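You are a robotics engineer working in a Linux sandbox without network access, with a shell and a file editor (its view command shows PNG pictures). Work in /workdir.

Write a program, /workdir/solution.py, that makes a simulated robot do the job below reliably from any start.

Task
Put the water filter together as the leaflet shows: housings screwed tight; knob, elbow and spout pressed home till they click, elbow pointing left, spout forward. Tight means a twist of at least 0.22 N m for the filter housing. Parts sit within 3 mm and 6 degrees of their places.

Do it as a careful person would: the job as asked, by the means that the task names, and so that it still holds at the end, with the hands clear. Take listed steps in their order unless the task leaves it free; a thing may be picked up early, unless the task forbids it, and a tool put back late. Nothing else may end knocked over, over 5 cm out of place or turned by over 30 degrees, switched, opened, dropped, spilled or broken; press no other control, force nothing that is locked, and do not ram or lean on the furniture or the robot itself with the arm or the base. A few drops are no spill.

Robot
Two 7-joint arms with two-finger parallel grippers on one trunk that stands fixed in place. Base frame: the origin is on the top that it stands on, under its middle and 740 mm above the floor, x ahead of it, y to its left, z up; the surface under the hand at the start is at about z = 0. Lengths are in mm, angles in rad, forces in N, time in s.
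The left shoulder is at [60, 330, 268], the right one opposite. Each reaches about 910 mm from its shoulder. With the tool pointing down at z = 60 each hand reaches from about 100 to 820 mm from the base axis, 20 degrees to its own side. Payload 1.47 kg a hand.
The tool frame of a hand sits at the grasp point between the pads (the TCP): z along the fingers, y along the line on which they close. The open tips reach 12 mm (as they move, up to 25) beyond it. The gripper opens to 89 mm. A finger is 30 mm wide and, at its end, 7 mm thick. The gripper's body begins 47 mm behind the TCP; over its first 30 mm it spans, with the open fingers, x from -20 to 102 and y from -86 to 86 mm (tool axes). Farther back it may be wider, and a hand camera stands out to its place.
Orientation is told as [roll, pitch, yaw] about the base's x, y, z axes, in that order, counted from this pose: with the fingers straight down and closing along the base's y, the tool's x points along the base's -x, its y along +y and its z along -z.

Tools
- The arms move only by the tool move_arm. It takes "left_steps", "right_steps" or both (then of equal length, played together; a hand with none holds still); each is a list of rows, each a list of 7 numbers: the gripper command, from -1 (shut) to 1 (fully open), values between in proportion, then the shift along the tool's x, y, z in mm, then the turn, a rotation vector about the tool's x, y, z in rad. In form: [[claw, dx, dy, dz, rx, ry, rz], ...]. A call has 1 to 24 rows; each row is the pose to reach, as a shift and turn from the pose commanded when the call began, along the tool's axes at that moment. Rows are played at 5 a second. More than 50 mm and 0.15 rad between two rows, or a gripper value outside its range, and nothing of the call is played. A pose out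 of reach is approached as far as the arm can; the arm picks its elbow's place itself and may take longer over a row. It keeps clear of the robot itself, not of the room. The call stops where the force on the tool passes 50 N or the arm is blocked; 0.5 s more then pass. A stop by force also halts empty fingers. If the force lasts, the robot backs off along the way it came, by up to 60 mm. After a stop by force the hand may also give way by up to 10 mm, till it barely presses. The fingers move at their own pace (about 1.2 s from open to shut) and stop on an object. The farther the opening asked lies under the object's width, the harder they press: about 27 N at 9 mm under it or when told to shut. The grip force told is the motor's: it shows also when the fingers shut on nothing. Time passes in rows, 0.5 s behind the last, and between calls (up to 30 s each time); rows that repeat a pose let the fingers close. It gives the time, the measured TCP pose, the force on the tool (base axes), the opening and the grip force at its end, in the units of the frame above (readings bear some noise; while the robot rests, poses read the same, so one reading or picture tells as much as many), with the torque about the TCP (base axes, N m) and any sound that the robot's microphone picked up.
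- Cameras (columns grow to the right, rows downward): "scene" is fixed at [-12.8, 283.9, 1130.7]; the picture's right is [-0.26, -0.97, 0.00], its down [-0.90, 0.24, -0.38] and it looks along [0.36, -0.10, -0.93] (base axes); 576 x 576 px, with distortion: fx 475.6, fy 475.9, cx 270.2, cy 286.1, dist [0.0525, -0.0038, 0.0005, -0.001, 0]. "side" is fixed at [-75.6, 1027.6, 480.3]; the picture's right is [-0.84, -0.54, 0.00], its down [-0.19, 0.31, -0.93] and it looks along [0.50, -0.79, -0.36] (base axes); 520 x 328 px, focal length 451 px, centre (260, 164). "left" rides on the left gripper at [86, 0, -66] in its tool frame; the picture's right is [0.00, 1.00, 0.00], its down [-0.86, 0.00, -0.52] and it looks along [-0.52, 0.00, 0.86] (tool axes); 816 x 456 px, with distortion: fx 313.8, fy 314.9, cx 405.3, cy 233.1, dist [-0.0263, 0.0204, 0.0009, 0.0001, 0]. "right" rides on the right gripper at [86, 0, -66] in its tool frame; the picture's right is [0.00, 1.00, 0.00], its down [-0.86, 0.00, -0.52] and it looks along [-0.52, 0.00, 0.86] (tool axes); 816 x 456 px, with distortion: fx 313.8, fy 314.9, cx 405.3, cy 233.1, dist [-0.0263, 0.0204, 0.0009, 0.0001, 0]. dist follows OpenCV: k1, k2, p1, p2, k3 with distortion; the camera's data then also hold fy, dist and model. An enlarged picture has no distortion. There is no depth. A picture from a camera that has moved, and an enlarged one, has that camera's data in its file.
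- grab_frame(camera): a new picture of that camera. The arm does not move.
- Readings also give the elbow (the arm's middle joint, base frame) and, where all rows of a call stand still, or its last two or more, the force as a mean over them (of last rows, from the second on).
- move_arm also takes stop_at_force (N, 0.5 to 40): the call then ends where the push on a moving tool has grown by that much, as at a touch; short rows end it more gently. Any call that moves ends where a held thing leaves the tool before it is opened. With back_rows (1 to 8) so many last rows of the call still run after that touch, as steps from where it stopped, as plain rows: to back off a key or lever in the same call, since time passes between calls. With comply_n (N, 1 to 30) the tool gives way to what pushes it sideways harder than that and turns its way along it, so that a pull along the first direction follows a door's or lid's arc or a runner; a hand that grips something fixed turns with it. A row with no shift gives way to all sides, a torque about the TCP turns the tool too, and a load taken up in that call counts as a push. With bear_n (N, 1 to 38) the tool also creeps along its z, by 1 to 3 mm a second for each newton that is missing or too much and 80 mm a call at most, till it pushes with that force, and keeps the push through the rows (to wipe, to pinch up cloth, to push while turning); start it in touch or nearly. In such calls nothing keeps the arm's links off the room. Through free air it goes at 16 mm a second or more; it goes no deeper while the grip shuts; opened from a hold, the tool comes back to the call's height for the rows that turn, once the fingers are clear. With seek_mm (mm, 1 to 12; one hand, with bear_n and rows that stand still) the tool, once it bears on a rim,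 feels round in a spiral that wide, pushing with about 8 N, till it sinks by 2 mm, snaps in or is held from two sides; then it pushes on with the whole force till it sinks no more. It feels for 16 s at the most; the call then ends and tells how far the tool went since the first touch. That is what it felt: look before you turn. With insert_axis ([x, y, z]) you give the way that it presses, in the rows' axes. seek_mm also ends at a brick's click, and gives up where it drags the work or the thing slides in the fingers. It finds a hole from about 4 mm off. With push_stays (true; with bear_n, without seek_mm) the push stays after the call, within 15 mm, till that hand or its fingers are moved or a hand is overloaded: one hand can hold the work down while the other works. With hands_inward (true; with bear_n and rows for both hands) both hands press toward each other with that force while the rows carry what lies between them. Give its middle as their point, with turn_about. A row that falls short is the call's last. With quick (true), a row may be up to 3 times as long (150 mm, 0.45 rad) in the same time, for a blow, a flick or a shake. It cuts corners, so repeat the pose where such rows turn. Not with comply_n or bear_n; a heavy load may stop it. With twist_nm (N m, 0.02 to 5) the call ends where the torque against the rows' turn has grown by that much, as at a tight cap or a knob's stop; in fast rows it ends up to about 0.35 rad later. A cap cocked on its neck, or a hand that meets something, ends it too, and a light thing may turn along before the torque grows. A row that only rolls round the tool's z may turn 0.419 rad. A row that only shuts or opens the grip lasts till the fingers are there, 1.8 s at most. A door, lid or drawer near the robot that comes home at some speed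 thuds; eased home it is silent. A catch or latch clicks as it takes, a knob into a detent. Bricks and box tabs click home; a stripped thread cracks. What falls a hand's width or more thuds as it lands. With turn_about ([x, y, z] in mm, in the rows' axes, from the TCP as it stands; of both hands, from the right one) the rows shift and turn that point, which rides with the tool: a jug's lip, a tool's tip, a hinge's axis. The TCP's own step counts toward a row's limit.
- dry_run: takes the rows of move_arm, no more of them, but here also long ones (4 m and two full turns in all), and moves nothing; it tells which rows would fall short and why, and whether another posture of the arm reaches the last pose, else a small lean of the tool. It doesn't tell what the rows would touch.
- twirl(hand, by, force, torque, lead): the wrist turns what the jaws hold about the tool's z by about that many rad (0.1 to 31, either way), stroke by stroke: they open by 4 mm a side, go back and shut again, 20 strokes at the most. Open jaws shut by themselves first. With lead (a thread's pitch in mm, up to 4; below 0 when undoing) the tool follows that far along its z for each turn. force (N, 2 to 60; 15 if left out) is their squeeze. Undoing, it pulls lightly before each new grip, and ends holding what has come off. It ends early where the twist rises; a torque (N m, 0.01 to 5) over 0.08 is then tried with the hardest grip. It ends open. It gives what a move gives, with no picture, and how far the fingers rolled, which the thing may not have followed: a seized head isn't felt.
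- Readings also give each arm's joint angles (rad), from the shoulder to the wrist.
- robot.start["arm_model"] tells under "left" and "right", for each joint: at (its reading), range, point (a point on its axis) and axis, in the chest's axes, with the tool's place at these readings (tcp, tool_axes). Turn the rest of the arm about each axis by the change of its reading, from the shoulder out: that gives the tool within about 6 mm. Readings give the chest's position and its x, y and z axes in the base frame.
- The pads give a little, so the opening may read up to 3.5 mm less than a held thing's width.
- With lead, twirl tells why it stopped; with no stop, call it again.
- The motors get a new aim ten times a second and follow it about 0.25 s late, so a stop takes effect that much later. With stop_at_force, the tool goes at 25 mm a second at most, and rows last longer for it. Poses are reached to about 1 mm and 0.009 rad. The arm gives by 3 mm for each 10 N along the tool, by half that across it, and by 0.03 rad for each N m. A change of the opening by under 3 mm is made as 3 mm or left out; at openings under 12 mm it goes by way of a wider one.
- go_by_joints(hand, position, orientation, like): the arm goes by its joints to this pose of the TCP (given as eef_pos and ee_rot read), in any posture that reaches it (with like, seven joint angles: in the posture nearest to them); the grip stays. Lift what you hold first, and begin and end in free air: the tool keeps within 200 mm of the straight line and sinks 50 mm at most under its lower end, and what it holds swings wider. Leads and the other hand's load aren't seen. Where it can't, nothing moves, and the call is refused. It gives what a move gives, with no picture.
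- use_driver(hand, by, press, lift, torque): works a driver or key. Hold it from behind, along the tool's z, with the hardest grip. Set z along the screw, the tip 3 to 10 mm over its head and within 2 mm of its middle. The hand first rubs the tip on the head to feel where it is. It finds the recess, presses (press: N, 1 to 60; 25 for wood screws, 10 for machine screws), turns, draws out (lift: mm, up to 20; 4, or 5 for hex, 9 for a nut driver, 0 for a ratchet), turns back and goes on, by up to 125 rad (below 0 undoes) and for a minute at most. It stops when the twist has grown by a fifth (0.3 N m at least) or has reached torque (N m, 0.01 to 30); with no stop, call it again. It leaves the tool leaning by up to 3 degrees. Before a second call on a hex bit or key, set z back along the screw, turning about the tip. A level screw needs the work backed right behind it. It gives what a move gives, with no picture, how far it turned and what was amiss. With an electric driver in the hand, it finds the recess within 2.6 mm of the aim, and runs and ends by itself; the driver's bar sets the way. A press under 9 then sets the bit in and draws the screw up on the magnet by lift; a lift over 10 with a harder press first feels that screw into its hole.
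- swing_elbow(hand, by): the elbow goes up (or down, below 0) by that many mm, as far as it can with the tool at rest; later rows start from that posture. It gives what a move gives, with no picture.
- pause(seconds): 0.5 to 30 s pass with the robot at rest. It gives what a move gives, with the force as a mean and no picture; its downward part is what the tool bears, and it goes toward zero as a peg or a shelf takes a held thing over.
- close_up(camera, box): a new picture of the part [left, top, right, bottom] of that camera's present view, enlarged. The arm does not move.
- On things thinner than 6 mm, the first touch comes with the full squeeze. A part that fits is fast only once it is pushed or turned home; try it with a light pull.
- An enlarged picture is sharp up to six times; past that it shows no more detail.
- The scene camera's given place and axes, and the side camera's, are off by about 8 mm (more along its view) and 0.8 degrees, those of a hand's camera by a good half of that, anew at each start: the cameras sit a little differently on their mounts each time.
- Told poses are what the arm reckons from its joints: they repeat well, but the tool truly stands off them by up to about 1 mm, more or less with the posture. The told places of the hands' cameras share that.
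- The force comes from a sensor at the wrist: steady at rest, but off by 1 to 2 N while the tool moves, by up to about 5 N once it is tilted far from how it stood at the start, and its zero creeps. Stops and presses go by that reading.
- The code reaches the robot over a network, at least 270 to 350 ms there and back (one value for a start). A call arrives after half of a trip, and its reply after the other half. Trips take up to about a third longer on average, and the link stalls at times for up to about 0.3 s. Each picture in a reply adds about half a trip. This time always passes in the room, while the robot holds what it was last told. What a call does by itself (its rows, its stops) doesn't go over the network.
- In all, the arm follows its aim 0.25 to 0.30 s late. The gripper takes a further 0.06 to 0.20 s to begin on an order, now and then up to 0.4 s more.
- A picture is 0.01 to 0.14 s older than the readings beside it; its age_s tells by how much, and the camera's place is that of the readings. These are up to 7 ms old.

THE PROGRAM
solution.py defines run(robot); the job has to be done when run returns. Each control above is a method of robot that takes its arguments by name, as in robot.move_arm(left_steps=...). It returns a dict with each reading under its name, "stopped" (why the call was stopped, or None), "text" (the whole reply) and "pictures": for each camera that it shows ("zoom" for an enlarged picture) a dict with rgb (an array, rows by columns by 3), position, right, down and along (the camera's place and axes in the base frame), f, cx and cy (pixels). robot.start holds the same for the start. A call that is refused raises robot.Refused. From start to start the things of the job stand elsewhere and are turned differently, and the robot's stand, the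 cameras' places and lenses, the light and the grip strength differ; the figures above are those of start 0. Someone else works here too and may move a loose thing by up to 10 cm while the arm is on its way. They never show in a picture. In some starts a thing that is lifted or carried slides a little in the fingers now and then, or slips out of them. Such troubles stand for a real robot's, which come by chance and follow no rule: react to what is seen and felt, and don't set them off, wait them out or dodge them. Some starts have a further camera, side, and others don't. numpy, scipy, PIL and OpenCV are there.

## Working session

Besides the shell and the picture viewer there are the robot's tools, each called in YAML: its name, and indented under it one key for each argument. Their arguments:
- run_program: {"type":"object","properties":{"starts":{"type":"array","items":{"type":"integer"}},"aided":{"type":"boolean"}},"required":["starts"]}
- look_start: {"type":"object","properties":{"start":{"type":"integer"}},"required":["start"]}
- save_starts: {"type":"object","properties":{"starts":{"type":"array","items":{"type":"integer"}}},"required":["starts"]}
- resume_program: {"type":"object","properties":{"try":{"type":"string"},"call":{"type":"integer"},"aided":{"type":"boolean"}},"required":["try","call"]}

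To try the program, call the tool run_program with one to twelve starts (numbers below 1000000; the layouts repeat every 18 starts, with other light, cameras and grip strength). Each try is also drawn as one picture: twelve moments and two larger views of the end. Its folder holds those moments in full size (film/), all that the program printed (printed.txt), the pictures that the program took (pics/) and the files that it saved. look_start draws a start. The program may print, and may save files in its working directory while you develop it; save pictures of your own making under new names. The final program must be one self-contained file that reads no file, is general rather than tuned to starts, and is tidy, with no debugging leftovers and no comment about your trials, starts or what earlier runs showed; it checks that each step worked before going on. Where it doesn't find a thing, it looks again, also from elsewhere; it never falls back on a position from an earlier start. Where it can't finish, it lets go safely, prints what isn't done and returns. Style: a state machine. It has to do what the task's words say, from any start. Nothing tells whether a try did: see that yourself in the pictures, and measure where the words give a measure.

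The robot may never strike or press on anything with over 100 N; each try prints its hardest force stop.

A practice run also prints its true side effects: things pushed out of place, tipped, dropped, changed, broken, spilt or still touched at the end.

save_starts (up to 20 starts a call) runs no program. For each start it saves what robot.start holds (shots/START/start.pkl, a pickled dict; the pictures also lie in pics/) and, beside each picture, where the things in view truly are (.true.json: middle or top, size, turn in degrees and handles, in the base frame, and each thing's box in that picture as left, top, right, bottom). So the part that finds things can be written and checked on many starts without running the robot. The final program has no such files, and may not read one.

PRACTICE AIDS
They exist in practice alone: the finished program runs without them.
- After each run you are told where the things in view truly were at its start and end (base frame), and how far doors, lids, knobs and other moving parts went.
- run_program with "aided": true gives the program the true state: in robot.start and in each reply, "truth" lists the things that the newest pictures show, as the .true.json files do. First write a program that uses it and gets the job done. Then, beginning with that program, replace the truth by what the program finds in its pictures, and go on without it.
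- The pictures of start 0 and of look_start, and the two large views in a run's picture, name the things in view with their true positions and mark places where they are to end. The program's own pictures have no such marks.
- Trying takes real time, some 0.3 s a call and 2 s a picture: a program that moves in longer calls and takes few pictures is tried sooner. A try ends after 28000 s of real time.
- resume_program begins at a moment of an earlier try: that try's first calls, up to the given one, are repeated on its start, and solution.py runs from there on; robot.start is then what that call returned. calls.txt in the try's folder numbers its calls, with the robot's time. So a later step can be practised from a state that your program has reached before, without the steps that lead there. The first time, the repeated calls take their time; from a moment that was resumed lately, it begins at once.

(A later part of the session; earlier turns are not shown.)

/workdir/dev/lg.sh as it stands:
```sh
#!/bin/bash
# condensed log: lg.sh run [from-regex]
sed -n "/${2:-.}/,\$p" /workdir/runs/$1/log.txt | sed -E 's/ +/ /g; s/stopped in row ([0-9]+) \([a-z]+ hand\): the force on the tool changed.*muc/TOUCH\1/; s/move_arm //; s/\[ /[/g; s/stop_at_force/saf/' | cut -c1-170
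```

```bash
cd /workdir/dev; sed -n 441,872p pa_job.py
```

```text
            return
        if thing is self.part and self.has_entered(thing.pose) and found.expected < 40:
            return
        if found.merit < least or found.pose[:3, 2] @ thing.pose[:3, 2] < 0:
            self.room.mistrust(thing)
            self.trouble = thing.middle
            raise Setback(f"the {thing.kind.name} is not where it was")
        thing.pose = self.room.on_floor(thing.kind, found.pose)

    def find_host(self, way):
        """Look at what is to take the part; it may be off by this way."""
        host = self.host
        if host.kind is HOLDER:
            view = self.look(self.arm, box_corners(host.skin.min(0) - 15, host.skin.max(0) + 15))
            self.find_again(host, view, (way, way, 2, 0, 0, 0), least=0.2)
        elif host.kind is not FLOOR:
            host.pose = levelled(host.pose)
            self.find_again(host, self.look(self.arm), (way, way, 2, 0.01, 0.01, way / 200), least=0.3)

    def fit_held(self, shape, view, spread, drop=0.0, **manner):
        """Fit the held part's pose; it may have slid across, along and down from the pinch, or turned about it."""
        pinch, closing = frame(self.grip.point), self.arm.pose[:3, 1]
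        level = unit(np.cross(closing, Z))
        found = fit(moved_shape(inverse(pinch), shape), raised(self.arm.pose @ self.held @ pinch, -drop), spread,
                    [view.behind(self.room.covers())], np.c_[level, closing, np.cross(level, closing)], **manner)
        return replace(found, pose=found.pose @ inverse(pinch))

    def measure_hold(self, slide=6.0):
        """See how the part sits in the fingers; it may have slid or swung between them."""
        kind, part = self.part.kind, self.arm.pose @ self.held
        view = self.arm.look(np.r_[apply(part, kind.skin), apply(raised(part, -12), kind.skin)])
        twist = 0 if kind.is_round else 0.08
        found = self.fit_held(kind.shape, view, (4, 1.5, slide, 0.04, 0.1, twist))
        for drop in (0, 14) if found.merit < 0.45 and slide > 1 else ():
            other = self.fit_held(kind.shape, view, (7, 1.5, 10, 0.04, 0.35, twist), drop)
            if other.merit > max(0.45, found.merit + 0.15) and other.count > found.count:
                found = other
        if found.merit > 0.17 and found.count > 15:
            self.held = inverse(self.arm.pose) @ found.pose
        if kind is SPOUT:
            self.measure_swing()

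    def measure_swing(self, also=()):
        """See from the spout's foot how it has swung; return the enlarged view, which shows these points too."""
        view = self.arm.look([*apply(self.arm.pose @ self.held, box_corners((-22, -12, -10), (22, 12, 40))), *also])
        found = self.fit_held(SPOUT_CLOSE_UP, view, (0, 2.5, 0, 0, 0.2, 0), grain=0.25, is_thin=True)
        if found.merit > 0.4:
            self.held = inverse(self.arm.pose) @ found.pose
        return view

    def sight_socket(self):
        """Hold the spout beside its socket, and measure both in one enlarged picture."""
        base, aside = self.host, inverse(self.held)[:2, 1]
        self.go(self.over_place(self.goal.entry + 5, beside=26 * unit(aside * np.sign(aside.sum()))))
        socket = base.pose @ frame((*OUTLET, 0))
        view = self.measure_swing(also=apply(socket, box_corners((-14, -14, 32), (14, 14, 48))))
        view = view.behind(moved(self.arm.pose @ self.held, SPOUT.solids))
        found = fit(SOCKET, socket, (3, 3, 0, 0, 0, 0), [view], grain=0.2)
        if found.merit > 0.25:
            base.pose = found.pose @ inverse(socket) @ base.pose

    # ---- The states ----

    def on_calibrate(self):
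        """Take both arms out of the way, and see how their cameras sit on the hands."""
        for arm in sorted(self.arms, key=lambda arm: -arm.pose[2, 3]):
            self.park(arm)
        for arm in self.arms:
            arm.set_opening(FULL_OPENING)
            views = []
            for station in STATIONS[-2:]:
                with contextlib.suppress(NoWay):
                    self.travel(arm, station_pose(arm, *station))
                views += [arm.look(apply(arm.pose, box_corners((-16, 44 * side, -25), (16, 59 * side, 13))))
                          for side in (1, -1)]
            found = fit_mount(views, arm.opening)
            if found.merit > 0.5:
                arm.mount = found.pose
            self.park(arm)
        return State.SURVEY

    def on_survey(self):
        """Look for the filter and the parts that it still lacks: where something went wrong, then all over."""
        parts = [goal.kind for goal in self.steps[self.held is not None:]]
        needed = {self.step.kind} if self.setbacks else set(parts)
        views = []
        for stations in ([], STATIONS, FURTHER_STATIONS):
            if stations:
                for arm in sorted(self.arms, key=lambda arm: arm is not self.arm):
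                    views += self.look_from(arm, [station_pose(arm, *station) for station in stations])
                    self.park(arm)
            elif self.trouble is not None:
                views += self.look_round(self.trouble, 270)
            if views:
                self.room.survey(views, parts, self.step)
                if self.is_base_known() and all(len(self.room.all(kind)) >= parts.count(kind) for kind in needed):
                    break
        self.trouble = None
        if not self.is_base_known():
            raise Setback("the base is not to be seen")
        return State.CARRY if self.held is not None else State.MAKE_ROOM

    def on_make_room(self):
        """Decide whether the base has to be slid a little, so that the hands have room and reach for every step."""
        base = self.room.base
        if base.kind is not BASE or self.shift is not None:
            return State.INSPECT
        others = Solids(self.room.covers(without=[base]))
        shifts = [shift for shift in SHIFTS if not shift.any() or others.gap(base.skin + shift) > 5]
        has_room = functools.lru_cache(None)(lambda *shift: self.has_room(frame(shift) @ base.pose))
        shift = next((shift for reserve in (7, 0) for shift in shifts
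                      if has_room(*shift) and has_room(*(shift + reserve * X))), SHIFTS[0])
        solids = self.room.solids(without=[base])
        if shift.any() and self.take_up((self.rate_pick(arm, grip, base, solids)[0], arm, grip, base, base.pose)
                                        for arm in self.arms for grip in GRIPS[BASE]):
            self.shift = shift
            return State.APPROACH
        return State.INSPECT

    def on_inspect(self):
        """Have a close look at the step's parts where it matters how they lie and that is not sure."""
        for part in self.room.all(self.step.kind):
            if not part.is_sure:
                views = self.look_round(part.middle, 170, box_corners(part.skin.min(0) - 30, part.skin.max(0) + 30))
                if views and not self.room.find_closely(part, views, self.step):
                    self.trouble = None
                    raise Setback(f"the {part.kind.name} is not where it was")
        return State.CHOOSE

    def on_choose(self):
        """Choose the part, the arm and the grip: straight to the seat if it can be, else to a better place first."""
        kind = self.step.kind
        parts, self.misfits = self.room.all(kind), 0
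        for self.part in parts:
            if self.is_fastened() and self.is_placed(self.part.pose):
                self.room.things.remove(self.part)
                return self.next_step()
            if self.has_entered(self.part.pose) and self.take_up(self.ways_to_finish(self.part)):
                return State.APPROACH
        picks = [(*self.rate_pick(arm, grip, part, self.room.solids(without=[part])), arm, grip, part)
                 for part in parts for arm in self.arms for grip in GRIPS[kind]]
        picks = sorted((pick for pick in picks if pick[0] > -np.inf), key=lambda pick: -pick[0])
        if all(self.failures[arm, grip] > 1 for *_, arm, grip, _ in picks) and any(map(any, map(self.ways_to_nudge, parts))):
            self.failures.clear()
            return State.NUDGE
        destinations = {(part, arm): self.destinations(part, arm) for *_, arm, _, part in picks}
        for stage in range(4):
            choices, options = {key: next(lists, []) for key, lists in destinations.items()}, []
            for merit, pose, arm, grip, part in picks:
                if sum(option[0] > merit + AMPLE + 9 - grip.cost for option in options) < 3:
                    options.append((merit + self.best_destination(arm, grip, part, choices[part, arm])[0],
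                                    arm, grip, part, pose))
            if self.take_up(options):
                return State.APPROACH
        return State.NUDGE

    def on_nudge(self):
        """Slide a part that is hemmed in, under the shut fingertips, to where the hand has room to take it."""
        kind, self.trouble = self.step.kind, None
        parts = self.room.all(kind)
        if not parts:
            self.room.phantoms.clear()
        for part in parts:
            self.room.mistrust(part)
        for part in parts:
            for arm, self.grip, tool, shift in self.ways_to_nudge(part):
                self.change_to(arm)
                self.part = None
                self.travel(arm, raised(tool, 110))
                arm.set_opening(0)
                self.lower(raised(tool, 12), 5, 12)
                if not self.lower(raised(tool, -7), 3, 1.5):
                    raise Setback(f"the {kind.name} is not where it was")
                self.go(raised(arm.aim, -1.8))
                self.lower(frame(shift) @ arm.aim, 10, 3)
                part.pose = frame((arm.pose - tool)[:3, 3] * (1, 1, 0)) @ part.pose
                self.go(raised(arm.aim, 90))
                return self.once_more()
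        raise Setback(f"there is no room to take the {kind.name}" if parts else f"no {kind.name} is to be seen")

    def on_approach(self):
        """Come down to the part in two stages, finding it anew at each."""
        part, arm = self.part, self.arm
        is_lying = abs(part.pose[2, 2]) < 0.9
        twist = 0.15 * (is_lying or not part.kind.is_round and not self.has_entered(part.pose))
        self.trouble = part.middle
        self.travel(arm, self.grip.lookout(part.kind, part.pose))
        arm.set_opening(self.grip.width + SPARE)
        view = arm.look(box_corners(part.skin.min(0) - 15, part.skin.max(0) + 15))
        self.find_again(part, view, (10, 10, 3, 0.03, 0.03, twist))
        self.go(backed(part.pose @ self.grip.tool, self.grip.way_out(part.kind)))
        if self.grip.width == 0:
            return State.TAMP
        self.find_again(part, arm.look(part.skin), (4, 4, 3, 0.04, 0.04, twist / 2), least=0.28)
        return State.GRIP

    def on_grip(self):
        arm, part = self.arm, self.part
        goal = part.pose @ self.grip.tool
        self.go(backed(goal, self.grip.way_out(part.kind) - 6))
        touched = self.lower(goal, 6, 4)
        if distance(arm.pose, goal) > 4:
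            raise Setback(f"the fingers do not get to the {part.kind.name}")
        if touched:
            self.go(raised(arm.aim, 0.5))
        arm.set_opening(0)
        if arm.opening > self.grip.width + 2:
            raise Setback(f"the fingers hold more than the {part.kind.name}")
        self.held = inverse(self.grip.tool)
        self.check_hold()
        if part is self.room.base:
            return State.DRAG
        self.room.things.remove(part)
        if self.has_entered(part.pose):
            self.host, self.goal = self.room.base, self.step
            self.place = max(self.step.places, key=lambda place: (self.host.pose @ place)[:3, 0] @ part.pose[:3, 0])
            return self.step.fasten
        self.go(raised(arm.aim, 20), step=8)
        self.go(raised(arm.aim, 35))
        return State.CARRY

    def on_drag(self):
        self.go(frame(self.shift) @ self.arm.aim, step=3)
        self.let_go()
        self.go(raised(self.arm.aim, 50))
        self.host = self.room.base
        self.find_host(12)
        return State.INSPECT

    def on_carry(self):
        """Bring the part over its seat; one that has twice failed to go in is put down, to be taken anew."""
        self.carry(itertools.islice(self.destinations(self.part, self.arm), int(self.misfits >= 2), None))
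        return State.ALIGN

    def on_align(self):
        """Find the host and the part in the fingers, from high up and again just over the place."""
        self.misfits += 1
        if self.part.kind is SPOUT and self.host.kind is not FLOOR:
            self.find_host(12)
            self.measure_hold(slide=1)
            return State.TAP
        for way, height in ((12, 12), (3, 4)):
            self.find_host(way)
            self.measure_hold()
            if self.lower(self.over_place(self.goal.entry + height), 6, 5):
                break
        return State.TAP if self.may_swing() and self.host.kind is not FLOOR else self.goal.fasten

    def on_tap(self):
        """Find the plug's hole by taps, each where it is likeliest.

        The first tap is meant for the rim, and tells how low the part hangs in the fingers.
        """
        arm, kind, entry, misses = self.arm, self.part.kind, self.goal.entry, []
        self.lower(self.over_place(entry + (18 if kind is SPOUT else 5), beside=(5.5, 5.5)), 6, 5)
        if not self.lower(self.over_place(entry - 12, beside=(5.5, 5.5)), 3, 1.5):
            raise Setback(f"the {kind.name} does not meet the rim")
        spots = np.array(list(itertools.product(np.linspace(-5, 5, 41), repeat=2)))
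        while len(misses) < 20:
            if not misses or self.height_left() > entry + 1:
                self.held = inverse(arm.pose) @ raised(arm.pose @ self.held, entry - self.height_left())
            self.go(raised(arm.aim, 3))
            if len(misses) % 5 == 0 and kind is SPOUT and self.goal is self.step:
                self.sight_socket()
            elif len(misses) % 5 == 0:
                self.measure_hold(slide=0.3)
            odds = -np.sum((spots / (2.0, 1.5)) ** 2, 1)
            for miss in misses:
                odds -= 4 * np.exp(-np.sum((spots - self.tip_offset(miss)) ** 2, 1) / 0.8)
            self.go(self.over_place(entry + 2.5, beside=spots[odds.argmax()]))
            self.sink(entry - 8, 3)
            if self.height_left() < entry - 0.8:
                self.sink(entry - 8, 6)
            if self.height_left() < entry - 4.5:
                self.measure_hold(slide=0.3)
                if np.linalg.norm(self.tip_offset(arm.pose)) > 8:
                    raise Setback(f"the {kind.name} has gone down beside the hole")
                return self.goal.fasten
            misses.append(arm.pose)
        raise Setback(f"the {kind.name} does not find the hole")

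    def on_press(self):
        """Press the knob, elbow or spout home till it clicks.

        Once home, a part turns no more; so the elbow, which the fingers hide, is first left to be looked at.
        """
        kind = self.part.kind
        self.insert(3)
        if not kind.is_round:
            self.point_home()
        if kind is not ELBOW or self.is_lined_up(self.part.pose):
            for force, way in ((17, 3), (24, 1), (31, 1))[:3 if kind is SPOUT else 2]:
                if self.push_home(force, way):
                    break
        return State.RELEASE

    def on_tamp(self):
        """Press a part home from above, with the shut fingertips."""
        self.host, self.goal, self.place = self.room.base, self.step, self.step.places[0]
        self.arm.set_opening(0)
        self.go(raised(self.part.pose @ self.grip.tool, 6))
        self.push_home(32, 12)
        self.go(raised(self.arm.aim, 10))
        return State.RELEASE

    def on_drop(self):
        """Let the seal fall round the boss, then push it down with a finger on either side."""
        self.lower(self.over_place(self.goal.stop), 4, 2)
        if self.height_left() > self.goal.stop + 8:
            raise Setback("the seal does not come down to the boss")
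        astride = frame((self.host.pose @ self.place)[:3, :3] @ -self.grip.point * (1, 1, 0)) @ self.over_place(6.5)
        self.held = None
        self.arm.set_opening(15)
        self.go(raised(self.arm.aim, 26))
        self.go(raised(astride, 32))
        self.arm.set_opening(52)
        self.lower(astride, 14, 2.5)
        if self.arm.aim[2, 3] > astride[2, 3] + 4:
            raise Setback("the seal does not go down round the boss")
        return State.RELEASE

    def on_slide(self):
        """Lower a cartridge down its spigot, or a part into a holder, till it stands."""
        self.insert(2)
        if not self.lower(raised(self.arm.aim, -10), 4, 1.2):
            raise Setback(f"the {self.part.kind.name} met nothing to stand on")
        return State.RELEASE

    def on_screw(self):
        """Set the housing on its thread, turn it down stroke by stroke, then tighten it in small steps."""
        arm = self.arm
        self.set_on_thread()
        if not self.grip.is_straight:
            self.let_go()
            return State.CHOOSE
        start = frame((arm.pose @ self.held)[:3, 3], levelled(self.host.pose @ self.place)[:3, :3]) @ self.grip.tool
        self.held, turned = inverse(self.grip.tool), 0.0
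        while turned < 22:
            arm.set_opening(self.grip.width + 10)
            arm.go(raised(start, -self.LEAD * min(turned, 13)))
            zero = arm.read("torque")[2]
            arm.set_opening(0)
            self.check_hold()
            before = arm.pose
            stopped = arm.play([(0, 0, self.LEAD * angle, 0, 0, angle) for angle in np.linspace(0, STROKE, 9)[1:]],
                               bear_n=4, twist_nm=0.1)
            stroke = rotvec(inverse(before) @ arm.pose)[2]
            turned += stroke
            if stopped and stroke < STROKE - 0.3:
                self.is_tight = self.tighten(zero)
                if self.is_tight:
                    return State.RELEASE
                turned += 0.35
        raise Setback("the housing does not get tight")

    def on_set_down(self):
        if not self.lower(self.over_place(-22), 4, 1.5):
            raise Setback(f"the {self.part.kind.name} met nothing to stand on")
        return State.RELEASE

    def on_release(self):
        self.let_go()
        self.room.put(self.part, self.host.pose @ self.place)
        self.go(raised(self.arm.aim, 35))
        return State.VERIFY if self.goal is self.step else self.once_more()

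    def on_verify(self):
        """See that the part sits in its place; where one view does not tell so, it is inspected."""
        part = self.part
        self.find_host(3)
        part.pose = self.host.pose @ self.place
        if self.is_fastened():
            view = self.arm.look(box_corners(part.skin.min(0) - 10, part.skin.max(0) + 10))
            found = fit_middle(part.kind, part.pose, (3, 3, 5, 0.08, 0.08, 0.15 * (not part.kind.is_round)),
                               [view.behind(self.room.covers(without=[part]))])
            if found.merit > 0.25 and self.is_placed(found.pose):
                self.room.things.remove(part)
                return self.next_step()
        part.is_sure = False
        self.failures[self.arm, self.grip] += 1
        return self.once_more()

    def once_more(self):
        self.setbacks += 1
        return State.INSPECT if self.setbacks <= self.MOST_SETBACKS else State.GIVE_UP

    def next_step(self):
        base = self.room.base
        base.kind = self.room.assembly = with_part(base.kind, self.steps.pop(0))
        self.setbacks, self.trouble, self.is_tight = 0, None, False
        self.sounds.clear()
        self.failures.clear()
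        return State.INSPECT if self.steps else State.PARK

    def on_recover(self):
        """Get the hand clear; try again with a part that is still well held, else look at things anew."""
        arm = self.arm
        if self.setbacks > self.MOST_SETBACKS:
            return State.GIVE_UP
        if self.held is not None:
            pose = arm.pose @ self.held
            if self.has_lost_part() or self.part is self.room.base or self.has_entered(pose):
                self.trouble = pose[:3, 3] * (1, 1, 0) + 20 * Z
                self.let_go()
        elif self.part and self.grip and distance(arm.pose, self.part.pose @ self.grip.tool) < 40:
            self.let_go()
        if arm.pose[2, 3] < 240:
            arm.go(raised(arm.aim, 40))
        if self.room.table is None:
            return State.CALIBRATE
        return State.CARRY if self.held is not None and self.is_base_known() else State.SURVEY

    def on_give_up(self):
        """Put down what is held."""
        print("Not done:", ", ".join(goal.kind.name for goal in self.steps))
        if self.held is not None:
            if not self.has_lost_part() and not self.has_entered(self.arm.pose @ self.held):
                with contextlib.suppress(Setback, self.robot.Refused):
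                    self.carry(choice for choice in self.destinations(self.part, self.arm)
                               if choice and choice[0][0].kind is FLOOR)
                self.arm.go(raised(self.arm.aim, -self.arm.aim[2, 3]), step=4, stop_at_force=4)
            self.let_go()
        return State.PARK

    def on_park(self):
        for arm in self.arms:
            self.park(arm)
        return State.DONE


def run(robot):
    Job(robot).run()
```

```bash
cd /workdir/dev; cat p9_plan.py; cat x8.py
```

```text
# --------------------------------------------------------------------------------------
# Grips, and choosing where an arm has room for them
# --------------------------------------------------------------------------------------

SPARE = 14.0        # how much wider than a part the fingers open for it
AMPLE = 22.0        # more room than this is worth nothing
STROKE = 1.3        # how far the hand turns a housing at a time


@dataclass(eq=False)
class Grip:
    point: np.ndarray       # where the fingers pinch, in the part's frame
    tool: np.ndarray        # the tool's pose in the part's frame
    width: float            # the opening while the part is held
    cost: float             # how much more room it must leave than the plainest grip to be chosen

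    @property
    def is_straight(self):
        return self.tool[2, 2] < -0.999

    def way_out(self, kind):
        """How far the tool has to back off till the fingertips are clear of the part."""
        points = apply(inverse(self.tool), kind.skin)
        return tip_reach(self.width) - points[np.abs(points[:, 0]) < 25, 2].min() + 12

    def lookout(self, kind, pose):
        """The tool's pose from which a part is looked at before the hand comes down."""
        way_out = self.way_out(kind)
        return raised(backed(pose @ self.tool, way_out), max(35, 105 - way_out))


def grips(point, width, depth, pitches=(0,), shifts=(0,), turns=(0,), cost=0.0):
    """Grips with the fingertips depth beyond the point, pitched either way about the line on which they close.

    A shift above 0 brings the fingertips' lower corner toward the point.
    """
    return [Grip(np.array(point, float),
                 frame(point) @ turn(Z, yaw) @ turn(Y, side * pitch) @ DOWN
                 @ frame((side * shift, 0, depth - tip_reach(width))),
                 width, cost + 10 * pitch + 0.3 * abs(shift))
            for pitch in pitches for shift in shifts for yaw in turns for side in ((1, -1) if pitch or shift else (1,))]


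def stub_grips(rolls):
    """Grips on the elbow's stub alone, with the hand rolled about it."""
    return [Grip(np.array([18.0, 0, 20]),
                 frame((25, 0, 20)) @ turn(X, side * roll) @ turn(Z, yaw) @ DOWN @ frame((6 - tip_reach(17)) * Z), 17, 6)
            for roll in rolls for side in (1, -1) for yaw in BOTH_SIDES]


def tamps(top, turns):
    """Ways to set the shut fingertips on a part's top; a rolled hand touches it with one finger's edge."""
    return [Grip(top * Z, frame(top * Z) @ turn(Z, yaw) @ turn(X, roll) @ DOWN
                 @ frame((0, 6 * np.sign(roll), -tip_reach(0))), 0, 10 * abs(roll))
            for roll in (0, 0.3, -0.3, 0.55, -0.55) for yaw in turns]


def clear_views(choice, kind, point):
    """The grips that keep the hand off a part and leave the camera a view of a point on it."""
    body, cover = Solids(HAND_BODY), Solids([solid for solid in kind.solids if solid.pose[2, 3] > 100])
    return [grip for grip in choice if body.gap(apply(inverse(grip.tool), kind.skin)) > 5
            and not cover.hides((grip.tool @ CAMERA_MOUNT)[:3, 3], np.array([point], float))[0]]


BOTH_SIDES, CROSSWISE = (0, np.pi), (np.pi / 2, -np.pi / 2)
GRIPS = {
    KNOB: grips((0, 0, 10), 25, 6, shifts=(0, 8)) + grips((0, 0, 10), 25, 3, (0.3, 0.5), (0, 7))
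    + grips((0, 0, 8), 25, 0, (0.78,)) + grips((0, 0, 12), 25, 0, (0.78,), cost=4)
    + grips((0, 0, 9), 25, 8, (1.57,), (0, 8, -8)) + grips((0, 0, 6), 25, 0, (2.36,)),
    SEAL: [grip for side in (1, -1) for pitch, shift in ((0.3, 9), (0.55, 12))
           for grip in grips((0, 26 * side, 3), 6.5, 0.5, (pitch,), (shift,))]
    + grips((0, 23.6, 3), 10, 2, cost=14),
    HOUSING: grips((0, 0, 88), 56, 13) + grips((0, 0, 72), 56, 12, (0.3, 0.6, 0.8, 1.0, 1.2))
    + grips((0, 0, 85), 56, 12, (1.45,)) + grips((0, 0, 52), 56, 14, (1.57,))
    + grips((0, 0, 30), 56, 12, (2.0, 2.4)),
    ELBOW: grips((0, 0, 20), 18, 8, turns=BOTH_SIDES) + grips((0, 0, 20), 18, 6, (0.25, 0.5), turns=BOTH_SIDES)
    + grips((8.5, 0, 20), 35, 5, (0.78,), (-9,), CROSSWISE) + grips((8.5, 0, 20), 35, 5, (1.57,), turns=CROSSWISE)
    + stub_grips((0.45, 0.7)),
    SPOUT: clear_views(grips((0, 0, 105), 10, 12, (0, 0.25), turns=BOTH_SIDES)
                       + grips((0, 0, 120), 10, 12, (0, 0.25, 0.5), turns=BOTH_SIDES, cost=4)
                       + grips((0, 0, 20), 18, 5, (0.78,), (-9,), CROSSWISE)
                       + grips((0, 0, 20), 18, 6, (1.57,), turns=CROSSWISE)
                       + grips((0, 0, 52), 10, 4, (0.78,), (-9,), CROSSWISE, cost=6)
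                       + grips((0, 0, 52), 10, 4, (1.57,), turns=CROSSWISE, cost=6)
                       + grips((0, 0, 80), 10, 4, (1.57,), turns=CROSSWISE, cost=10), SPOUT, (0, 0, 0)),
    BASE: grips((*PORTS["carbon"], 41), 45, 6, turns=all_round(12)),
    **dict.fromkeys(CARTRIDGES.values(), grips((0, 0, 72), 38, 13)
                    + grips((0, 0, 62), 38, 6, (0.3, 0.6, 0.8, 1.0, 1.2)) + grips((0, 0, 43), 38, 12, (1.57,))),
}
TAMPS = {KNOB: tamps(18, [0]), ELBOW: tamps(30, all_round(16))}
NUDGES = tamps(0, [0]) + grips((0, 0, 0), 0, 0, (0.3, 0.6), (12,))


def spins(kind, pose, count=24):
    """The poses in which a part is the same as in this one; a leaning part's first has its y level."""
    if not kind.is_round:
        return [pose]
    start = np.arctan2(pose[2, 1], pose[2, 0]) if abs(pose[2, 2]) < 0.98 else 0.0
    return [pose @ turn(Z, start + angle) for angle in all_round(count)]


def best_place(arm, kind, grip, places, obstacles, sights, rise, stroke=0.0):
    """The merit and the index of the part's place where the arm has the best room and view with this grip.

    The hand has to come down to it from rise above, and to turn there by stroke.
    """
    tools = np.reshape(places, (-1, 4, 4)) @ grip.tool
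    fingers = np.r_[finger_skin(grip.width + SPARE), finger_skin(grip.width)]
    slopes = np.abs(tools[:, 2, 1] - grip.tool[2, 1])       # of the line on which the fingers close
    indices = [index for index, tool in enumerate(tools) if tool[2, 2] < -0.05 and slopes[index] < 0.35
               and obstacles.gap(apply(tool, fingers), enough=2) > 1.5]
    if not indices:
        return -np.inf, None
    way_out, tools = grip.way_out(kind), tools[indices]
    paths = np.array([[tool, backed(tool, way_out), raised(tool, rise / 2), raised(tool, rise),
                       raised(backed(tool, way_out), 35),
                       *(tool @ turn(Z, share * stroke) for share in (0.33, 0.67, 1) if stroke)] for tool in tools])
    angles, leeway = arm.linkage.solve(paths)
    angles, leeway = angles.reshape(len(paths), -1, 7), leeway.reshape(len(paths), -1).min(1)
    ease = (8 * np.minimum(leeway, 0.5) - 30 * slopes[indices] - grip.cost
            - np.maximum(0, -arm.side * tools[:, 1, 3]) / 25)
    best = -np.inf, None
    for k in np.argsort(-ease):
        if ease[k] + AMPLE + 7 < best[0]:
            break
        swung = np.abs(angles[k, :, 2]).max() > 0.01
        if leeway[k] > 0.1 and np.ptp(angles[k, :, 6]) < 2 and not (swung and stroke):
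            gap = arm.gaps(angles[k], obstacles, hand_skin(grip.width + SPARE)).min()
            seen = View(arm.lens, paths[k, 2] @ arm.mount, [obstacles]).shows(sights(places[indices[k]]), 20).mean()
            merit = ease[k] + min(gap, AMPLE) + 8 * seen - 3 * swung
            if gap > 1.5 and merit > best[0]:
                best = merit, indices[k]
    return best

DBG['t_end']=2700; W_MAX=78*60
Job.MOST_SETBACKS=5
_tv=Job.travel
def _tv2(self,arm,goal):
    if sys._getframe(1).f_code.co_name=='carry' and self.goal is self.step and self.step not in DBG.setdefault('dropped',[]):
        rng=DBG.setdefault('rng',np.random.default_rng(int(abs(self.room.base.pose[0,3])*1000)))
        DBG['dropped'].append(self.step)
        if rng.random()<(0.45 if self.step.kind is HOUSING else 0.7):
            f=rng.uniform(.05,1); p=(arm.aim if f<.5 else goal).copy(); p[:3,3]=(1-f)*arm.aim[:3,3]+f*goal[:3,3]
            for up in (0,30,70):
                try: _tv(self,arm,raised(p,up))
                except NoWay: continue
                print('     DROPPING',self.part.kind.name,'at',(arm.pose@self.held)[:3,3],'f %.2f'%f)
                arm.set_opening(min(89,self.grip.width+25)); self.go_on=None; arm.call('pause',seconds=1); arm.set_opening(0); self.check_hold(); break
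    return _tv(self,arm,goal)
Job.travel=_tv2
_gu=Job.on_give_up
def _gu2(self):
    print('SKIP',self.step.kind.name)
    if self.held is not None or len(self.steps)==1: return _gu(self)
    for t in self.room.all(self.step.kind):
        if [g.kind for g in self.steps].count(t.kind)==1: t.kind=replace(t.kind,name='other')
    self.steps.pop(0); self.setbacks, self.trouble, self.is_tight = 0, None, False; self.sounds.clear(); self.failures.clear()
    return State.INSPECT
Job.on_give_up=_gu2
_ch=Job.on_choose
def _ch2(self):
    DBG['c']=DBG.get('c',0)+1
    if DBG['c']==1 and abs(self.room.base.pose[0,3]-431)<6: return State.NUDGE
    return _ch(self)
Job.on_choose=_ch2
```

```bash
cd /workdir/dev; ls ../runs/036_start412 | head -30; grep -n "DROPPING\|SKIP" ../runs/036_start412/log.txt; ./lg.sh 036_start412 'DROPPING spout' | grep -v "^ *go\b" | head -150
```

```text
calls.txt
ck
f003.jpg
f004.jpg
f005.jpg
f006.jpg
f007.jpg
f008.jpg
f009.jpg
f010.jpg
f011.jpg
f012.jpg
f013.jpg
f014.jpg
f015.jpg
f016.jpg
f017.jpg
f018.jpg
f019.jpg
f020.jpg
f021.jpg
f022.jpg
f023.jpg
f024.jpg
f025.jpg
f026.jpg
f027.jpg
f028.jpg
f029.jpg
f030.jpg
39:     DROPPING knob at [ 213.4 -199.2   66.1] f 0.22
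94:     DROPPING seal at [489.6 139.9  94.6] f 0.58
146:     DROPPING seal at [316.8 262.6  82.9] f 0.32
199:     DROPPING seal at [390.3 -20.8 101.4] f 0.77
281:     DROPPING carbon cartridge at [364.2 192.   82.1] f 0.40
360:     DROPPING housing at [ 466.  -185.8   85.9] f 0.21
490:     DROPPING housing at [409.7 -88.8 172.2] f 0.48
571:     DROPPING elbow at [ 425.5 -234.5   87.1] f 0.30
686:SKIP elbow
699:     DROPPING spout at [ 426.  -286.7   79.5] f 0.13
 DROPPING spout at [426. -286.7 79.5] f 0.13
carry: the spout is not in the fingers
[1111 t2053 cpu246] RECOVER right spout
[1113 t2056 cpu246] SURVEY right spout
 survey 11 3 views
 found base [474.9 -42.2 -0.8] [0.2 0. -173.3] True T [476. -43. 31.] y-173.0 t0 d[-1.2 1.1 38.9]
 found spout [386. -293.6 12.3] [88.6 0.6 -12.9] False T [398. -368. 10.] y-3.0 t88 d[0.4 2. 3.7]
[1123 t2072 cpu251] MAKE_ROOM right spout
[1123 t2072 cpu251] INSPECT right spout
 closely 138 spout True [386. -293.6 12.3] [88.6 0.6 -12.9] -> [385.8 -293.1 12. ] [88. 0.6 -12.8] true [398. -368. 10.] y-3.0 t88 d[0.4 2.5 4. ]
[1132 t2095 cpu253] CHOOSE right spout
 chose right spout [385.8 -293.1 12. ] [88. 0.6 -12.8] grip cost 16.5 rise 38.0
[1132 t2095 cpu253] APPROACH right spout
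 fit 139 find_again m0.46 n63 moved [0.6 0.5 -0.5] [0.1 -0.1 -0.1] -> [399. -364.9 13.5] [88.1 0.5 -12.9]
 true [398. -368. 10.] y-3.0 t88 d[1. 3.1 4. ]
 fit 140 find_again m0.76 n87 moved [-0.6 -1.4 0.8] [0.4 0.1 -0.1] -> [398.5 -366.4 14.8] [88.5 0.8 -13. ]
 true [398. -368. 10.] y-3.0 t88 d[0.5 1.6 4.8]
[1139 t2110 cpu253] GRIP right spout
 #1141 {'saf': 6} at [373.4 -351.6 35.4] op 24.0 F[0.2 -0.4 -0.3] T[0.06, 0.01, 0.08] 
 #1142 {} at [373.4 -351.7 35.5] op 9.9 F[0.2 -0.3 -0.4] T[0.08, -0.01, 0.07] 
[1144 t2119 cpu253] CARRY right spout
 to base [330.4 -73. 47.1] [-0. 0.2 96.7]
[1146 t2123 cpu254] ALIGN right spout
 fit 141 find_again m0.71 n275 moved [-0.6 -1.9 0. ] [-0.2 -0. -0.1] -> [474.3 -44.1 0. ] [0.2 0. -173.4]
 fit 142 fit_held m0.63 n63 moved [0.2 -0. 0.3] [0. -0.5 0. ] -> [330.5 -73.3 168.3] [-0.8 0.3 96.5]
 fit 143 fit_held m0.58 n93 moved [-0. 0. -0.] [0. -0.3 0. ] -> [330.5 -73.2 168.3] [-1.1 0.3 96.5]
[1152 t2129 cpu254] TAP right spout
 #1153 {'saf': 6} at [302.4 -71.8 140.7] op 9.9 F[0.4 -0.6 -0.9] T[0.04, 0.0, 0.11] tip [5.6 5.8 18.1]
 #1154 {'saf': 3} at [302.5 -70.7 121.6] op 9.9 F[0.5 -0.3 0.2] T[0.06, 0.02, 0.11] stopped in row 15 (right hand): the force on the tool changed by as mu tip [6.7 5.5 -1
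 fit 144 fit_held m0.53 n85 moved [0. -0.1 -0. ] [-0.4 3.4 0. ] -> [326.3 -49.5 118.5] [3.6 0. 96.9]
 fit 145 sight_socket m0.58 n35 moved [-0.2 0.5 -0. ] [-0. -0. 0.] -> [329.7 -74.3 0. ] [0.2 0. -173.4]
 #1160 {'saf': 3} at [308.2 -76.6 118.8] op 9.9 F[0.8 -0.4 -1.1] T[0.0, 0.01, 0.09] TOUCH5 tip [0. 0.2 -1.6]
 #1161 {'saf': 6} at [308.8 -76.7 112.5] op 9.9 F[0.5 -0.4 -0.9] T[0.04, 0.04, 0.11] tip [-0.1 -0.4 -7.9]
 fit 146 fit_held m0.63 n54 moved [-0.6 -0.1 -0. ] [-0.3 0.6 0. ] -> [329.5 -74.6 106.3] [0.7 0.1 96.3]
 fit 147 fit_held m0.63 n99 moved [-0. 0. 0.] [0.1 -0.7 -0. ] -> [329.5 -74.5 106.2] [0. 0.1 96.3]
[1165 t2147 cpu254] PRESS right spout
 #1166 {'saf': 7} at [308.4 -76.6 109.4] op 9.9 F[0.7 -0.6 -0.8] T[0.04, 0.03, 0.12] tip [-0.2 0.5 -10.9]
 #1167 {'saf': 17} at [309.9 -76.3 105.3] op 9.9 F[0.2 0.2 -3.3] T[-0.03, -0.08, 0.08] stopped in row 11 (right hand): the force on the tool changed by as mu ['snap'] tip
[1167 t2152 cpu254] RELEASE right spout
[1170 t2157 cpu254] VERIFY right spout
 fit 148 find_again m0.70 n246 moved [0.7 -0.5 -0.5] [-0.2 0.1 -0.1] -> [474.8 -44.1 -0.5] [0.2 -0.1 -173.5]
 fit 149 on_verify m0.58 n75 moved [-0.2 0.2 0. ] [-0.3 0.3 -0.9] -> [327.1 -46. 115.5] [0.4 0.4 95.7]
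[1174 t2160 cpu255] PARK right 
 rss 288
```

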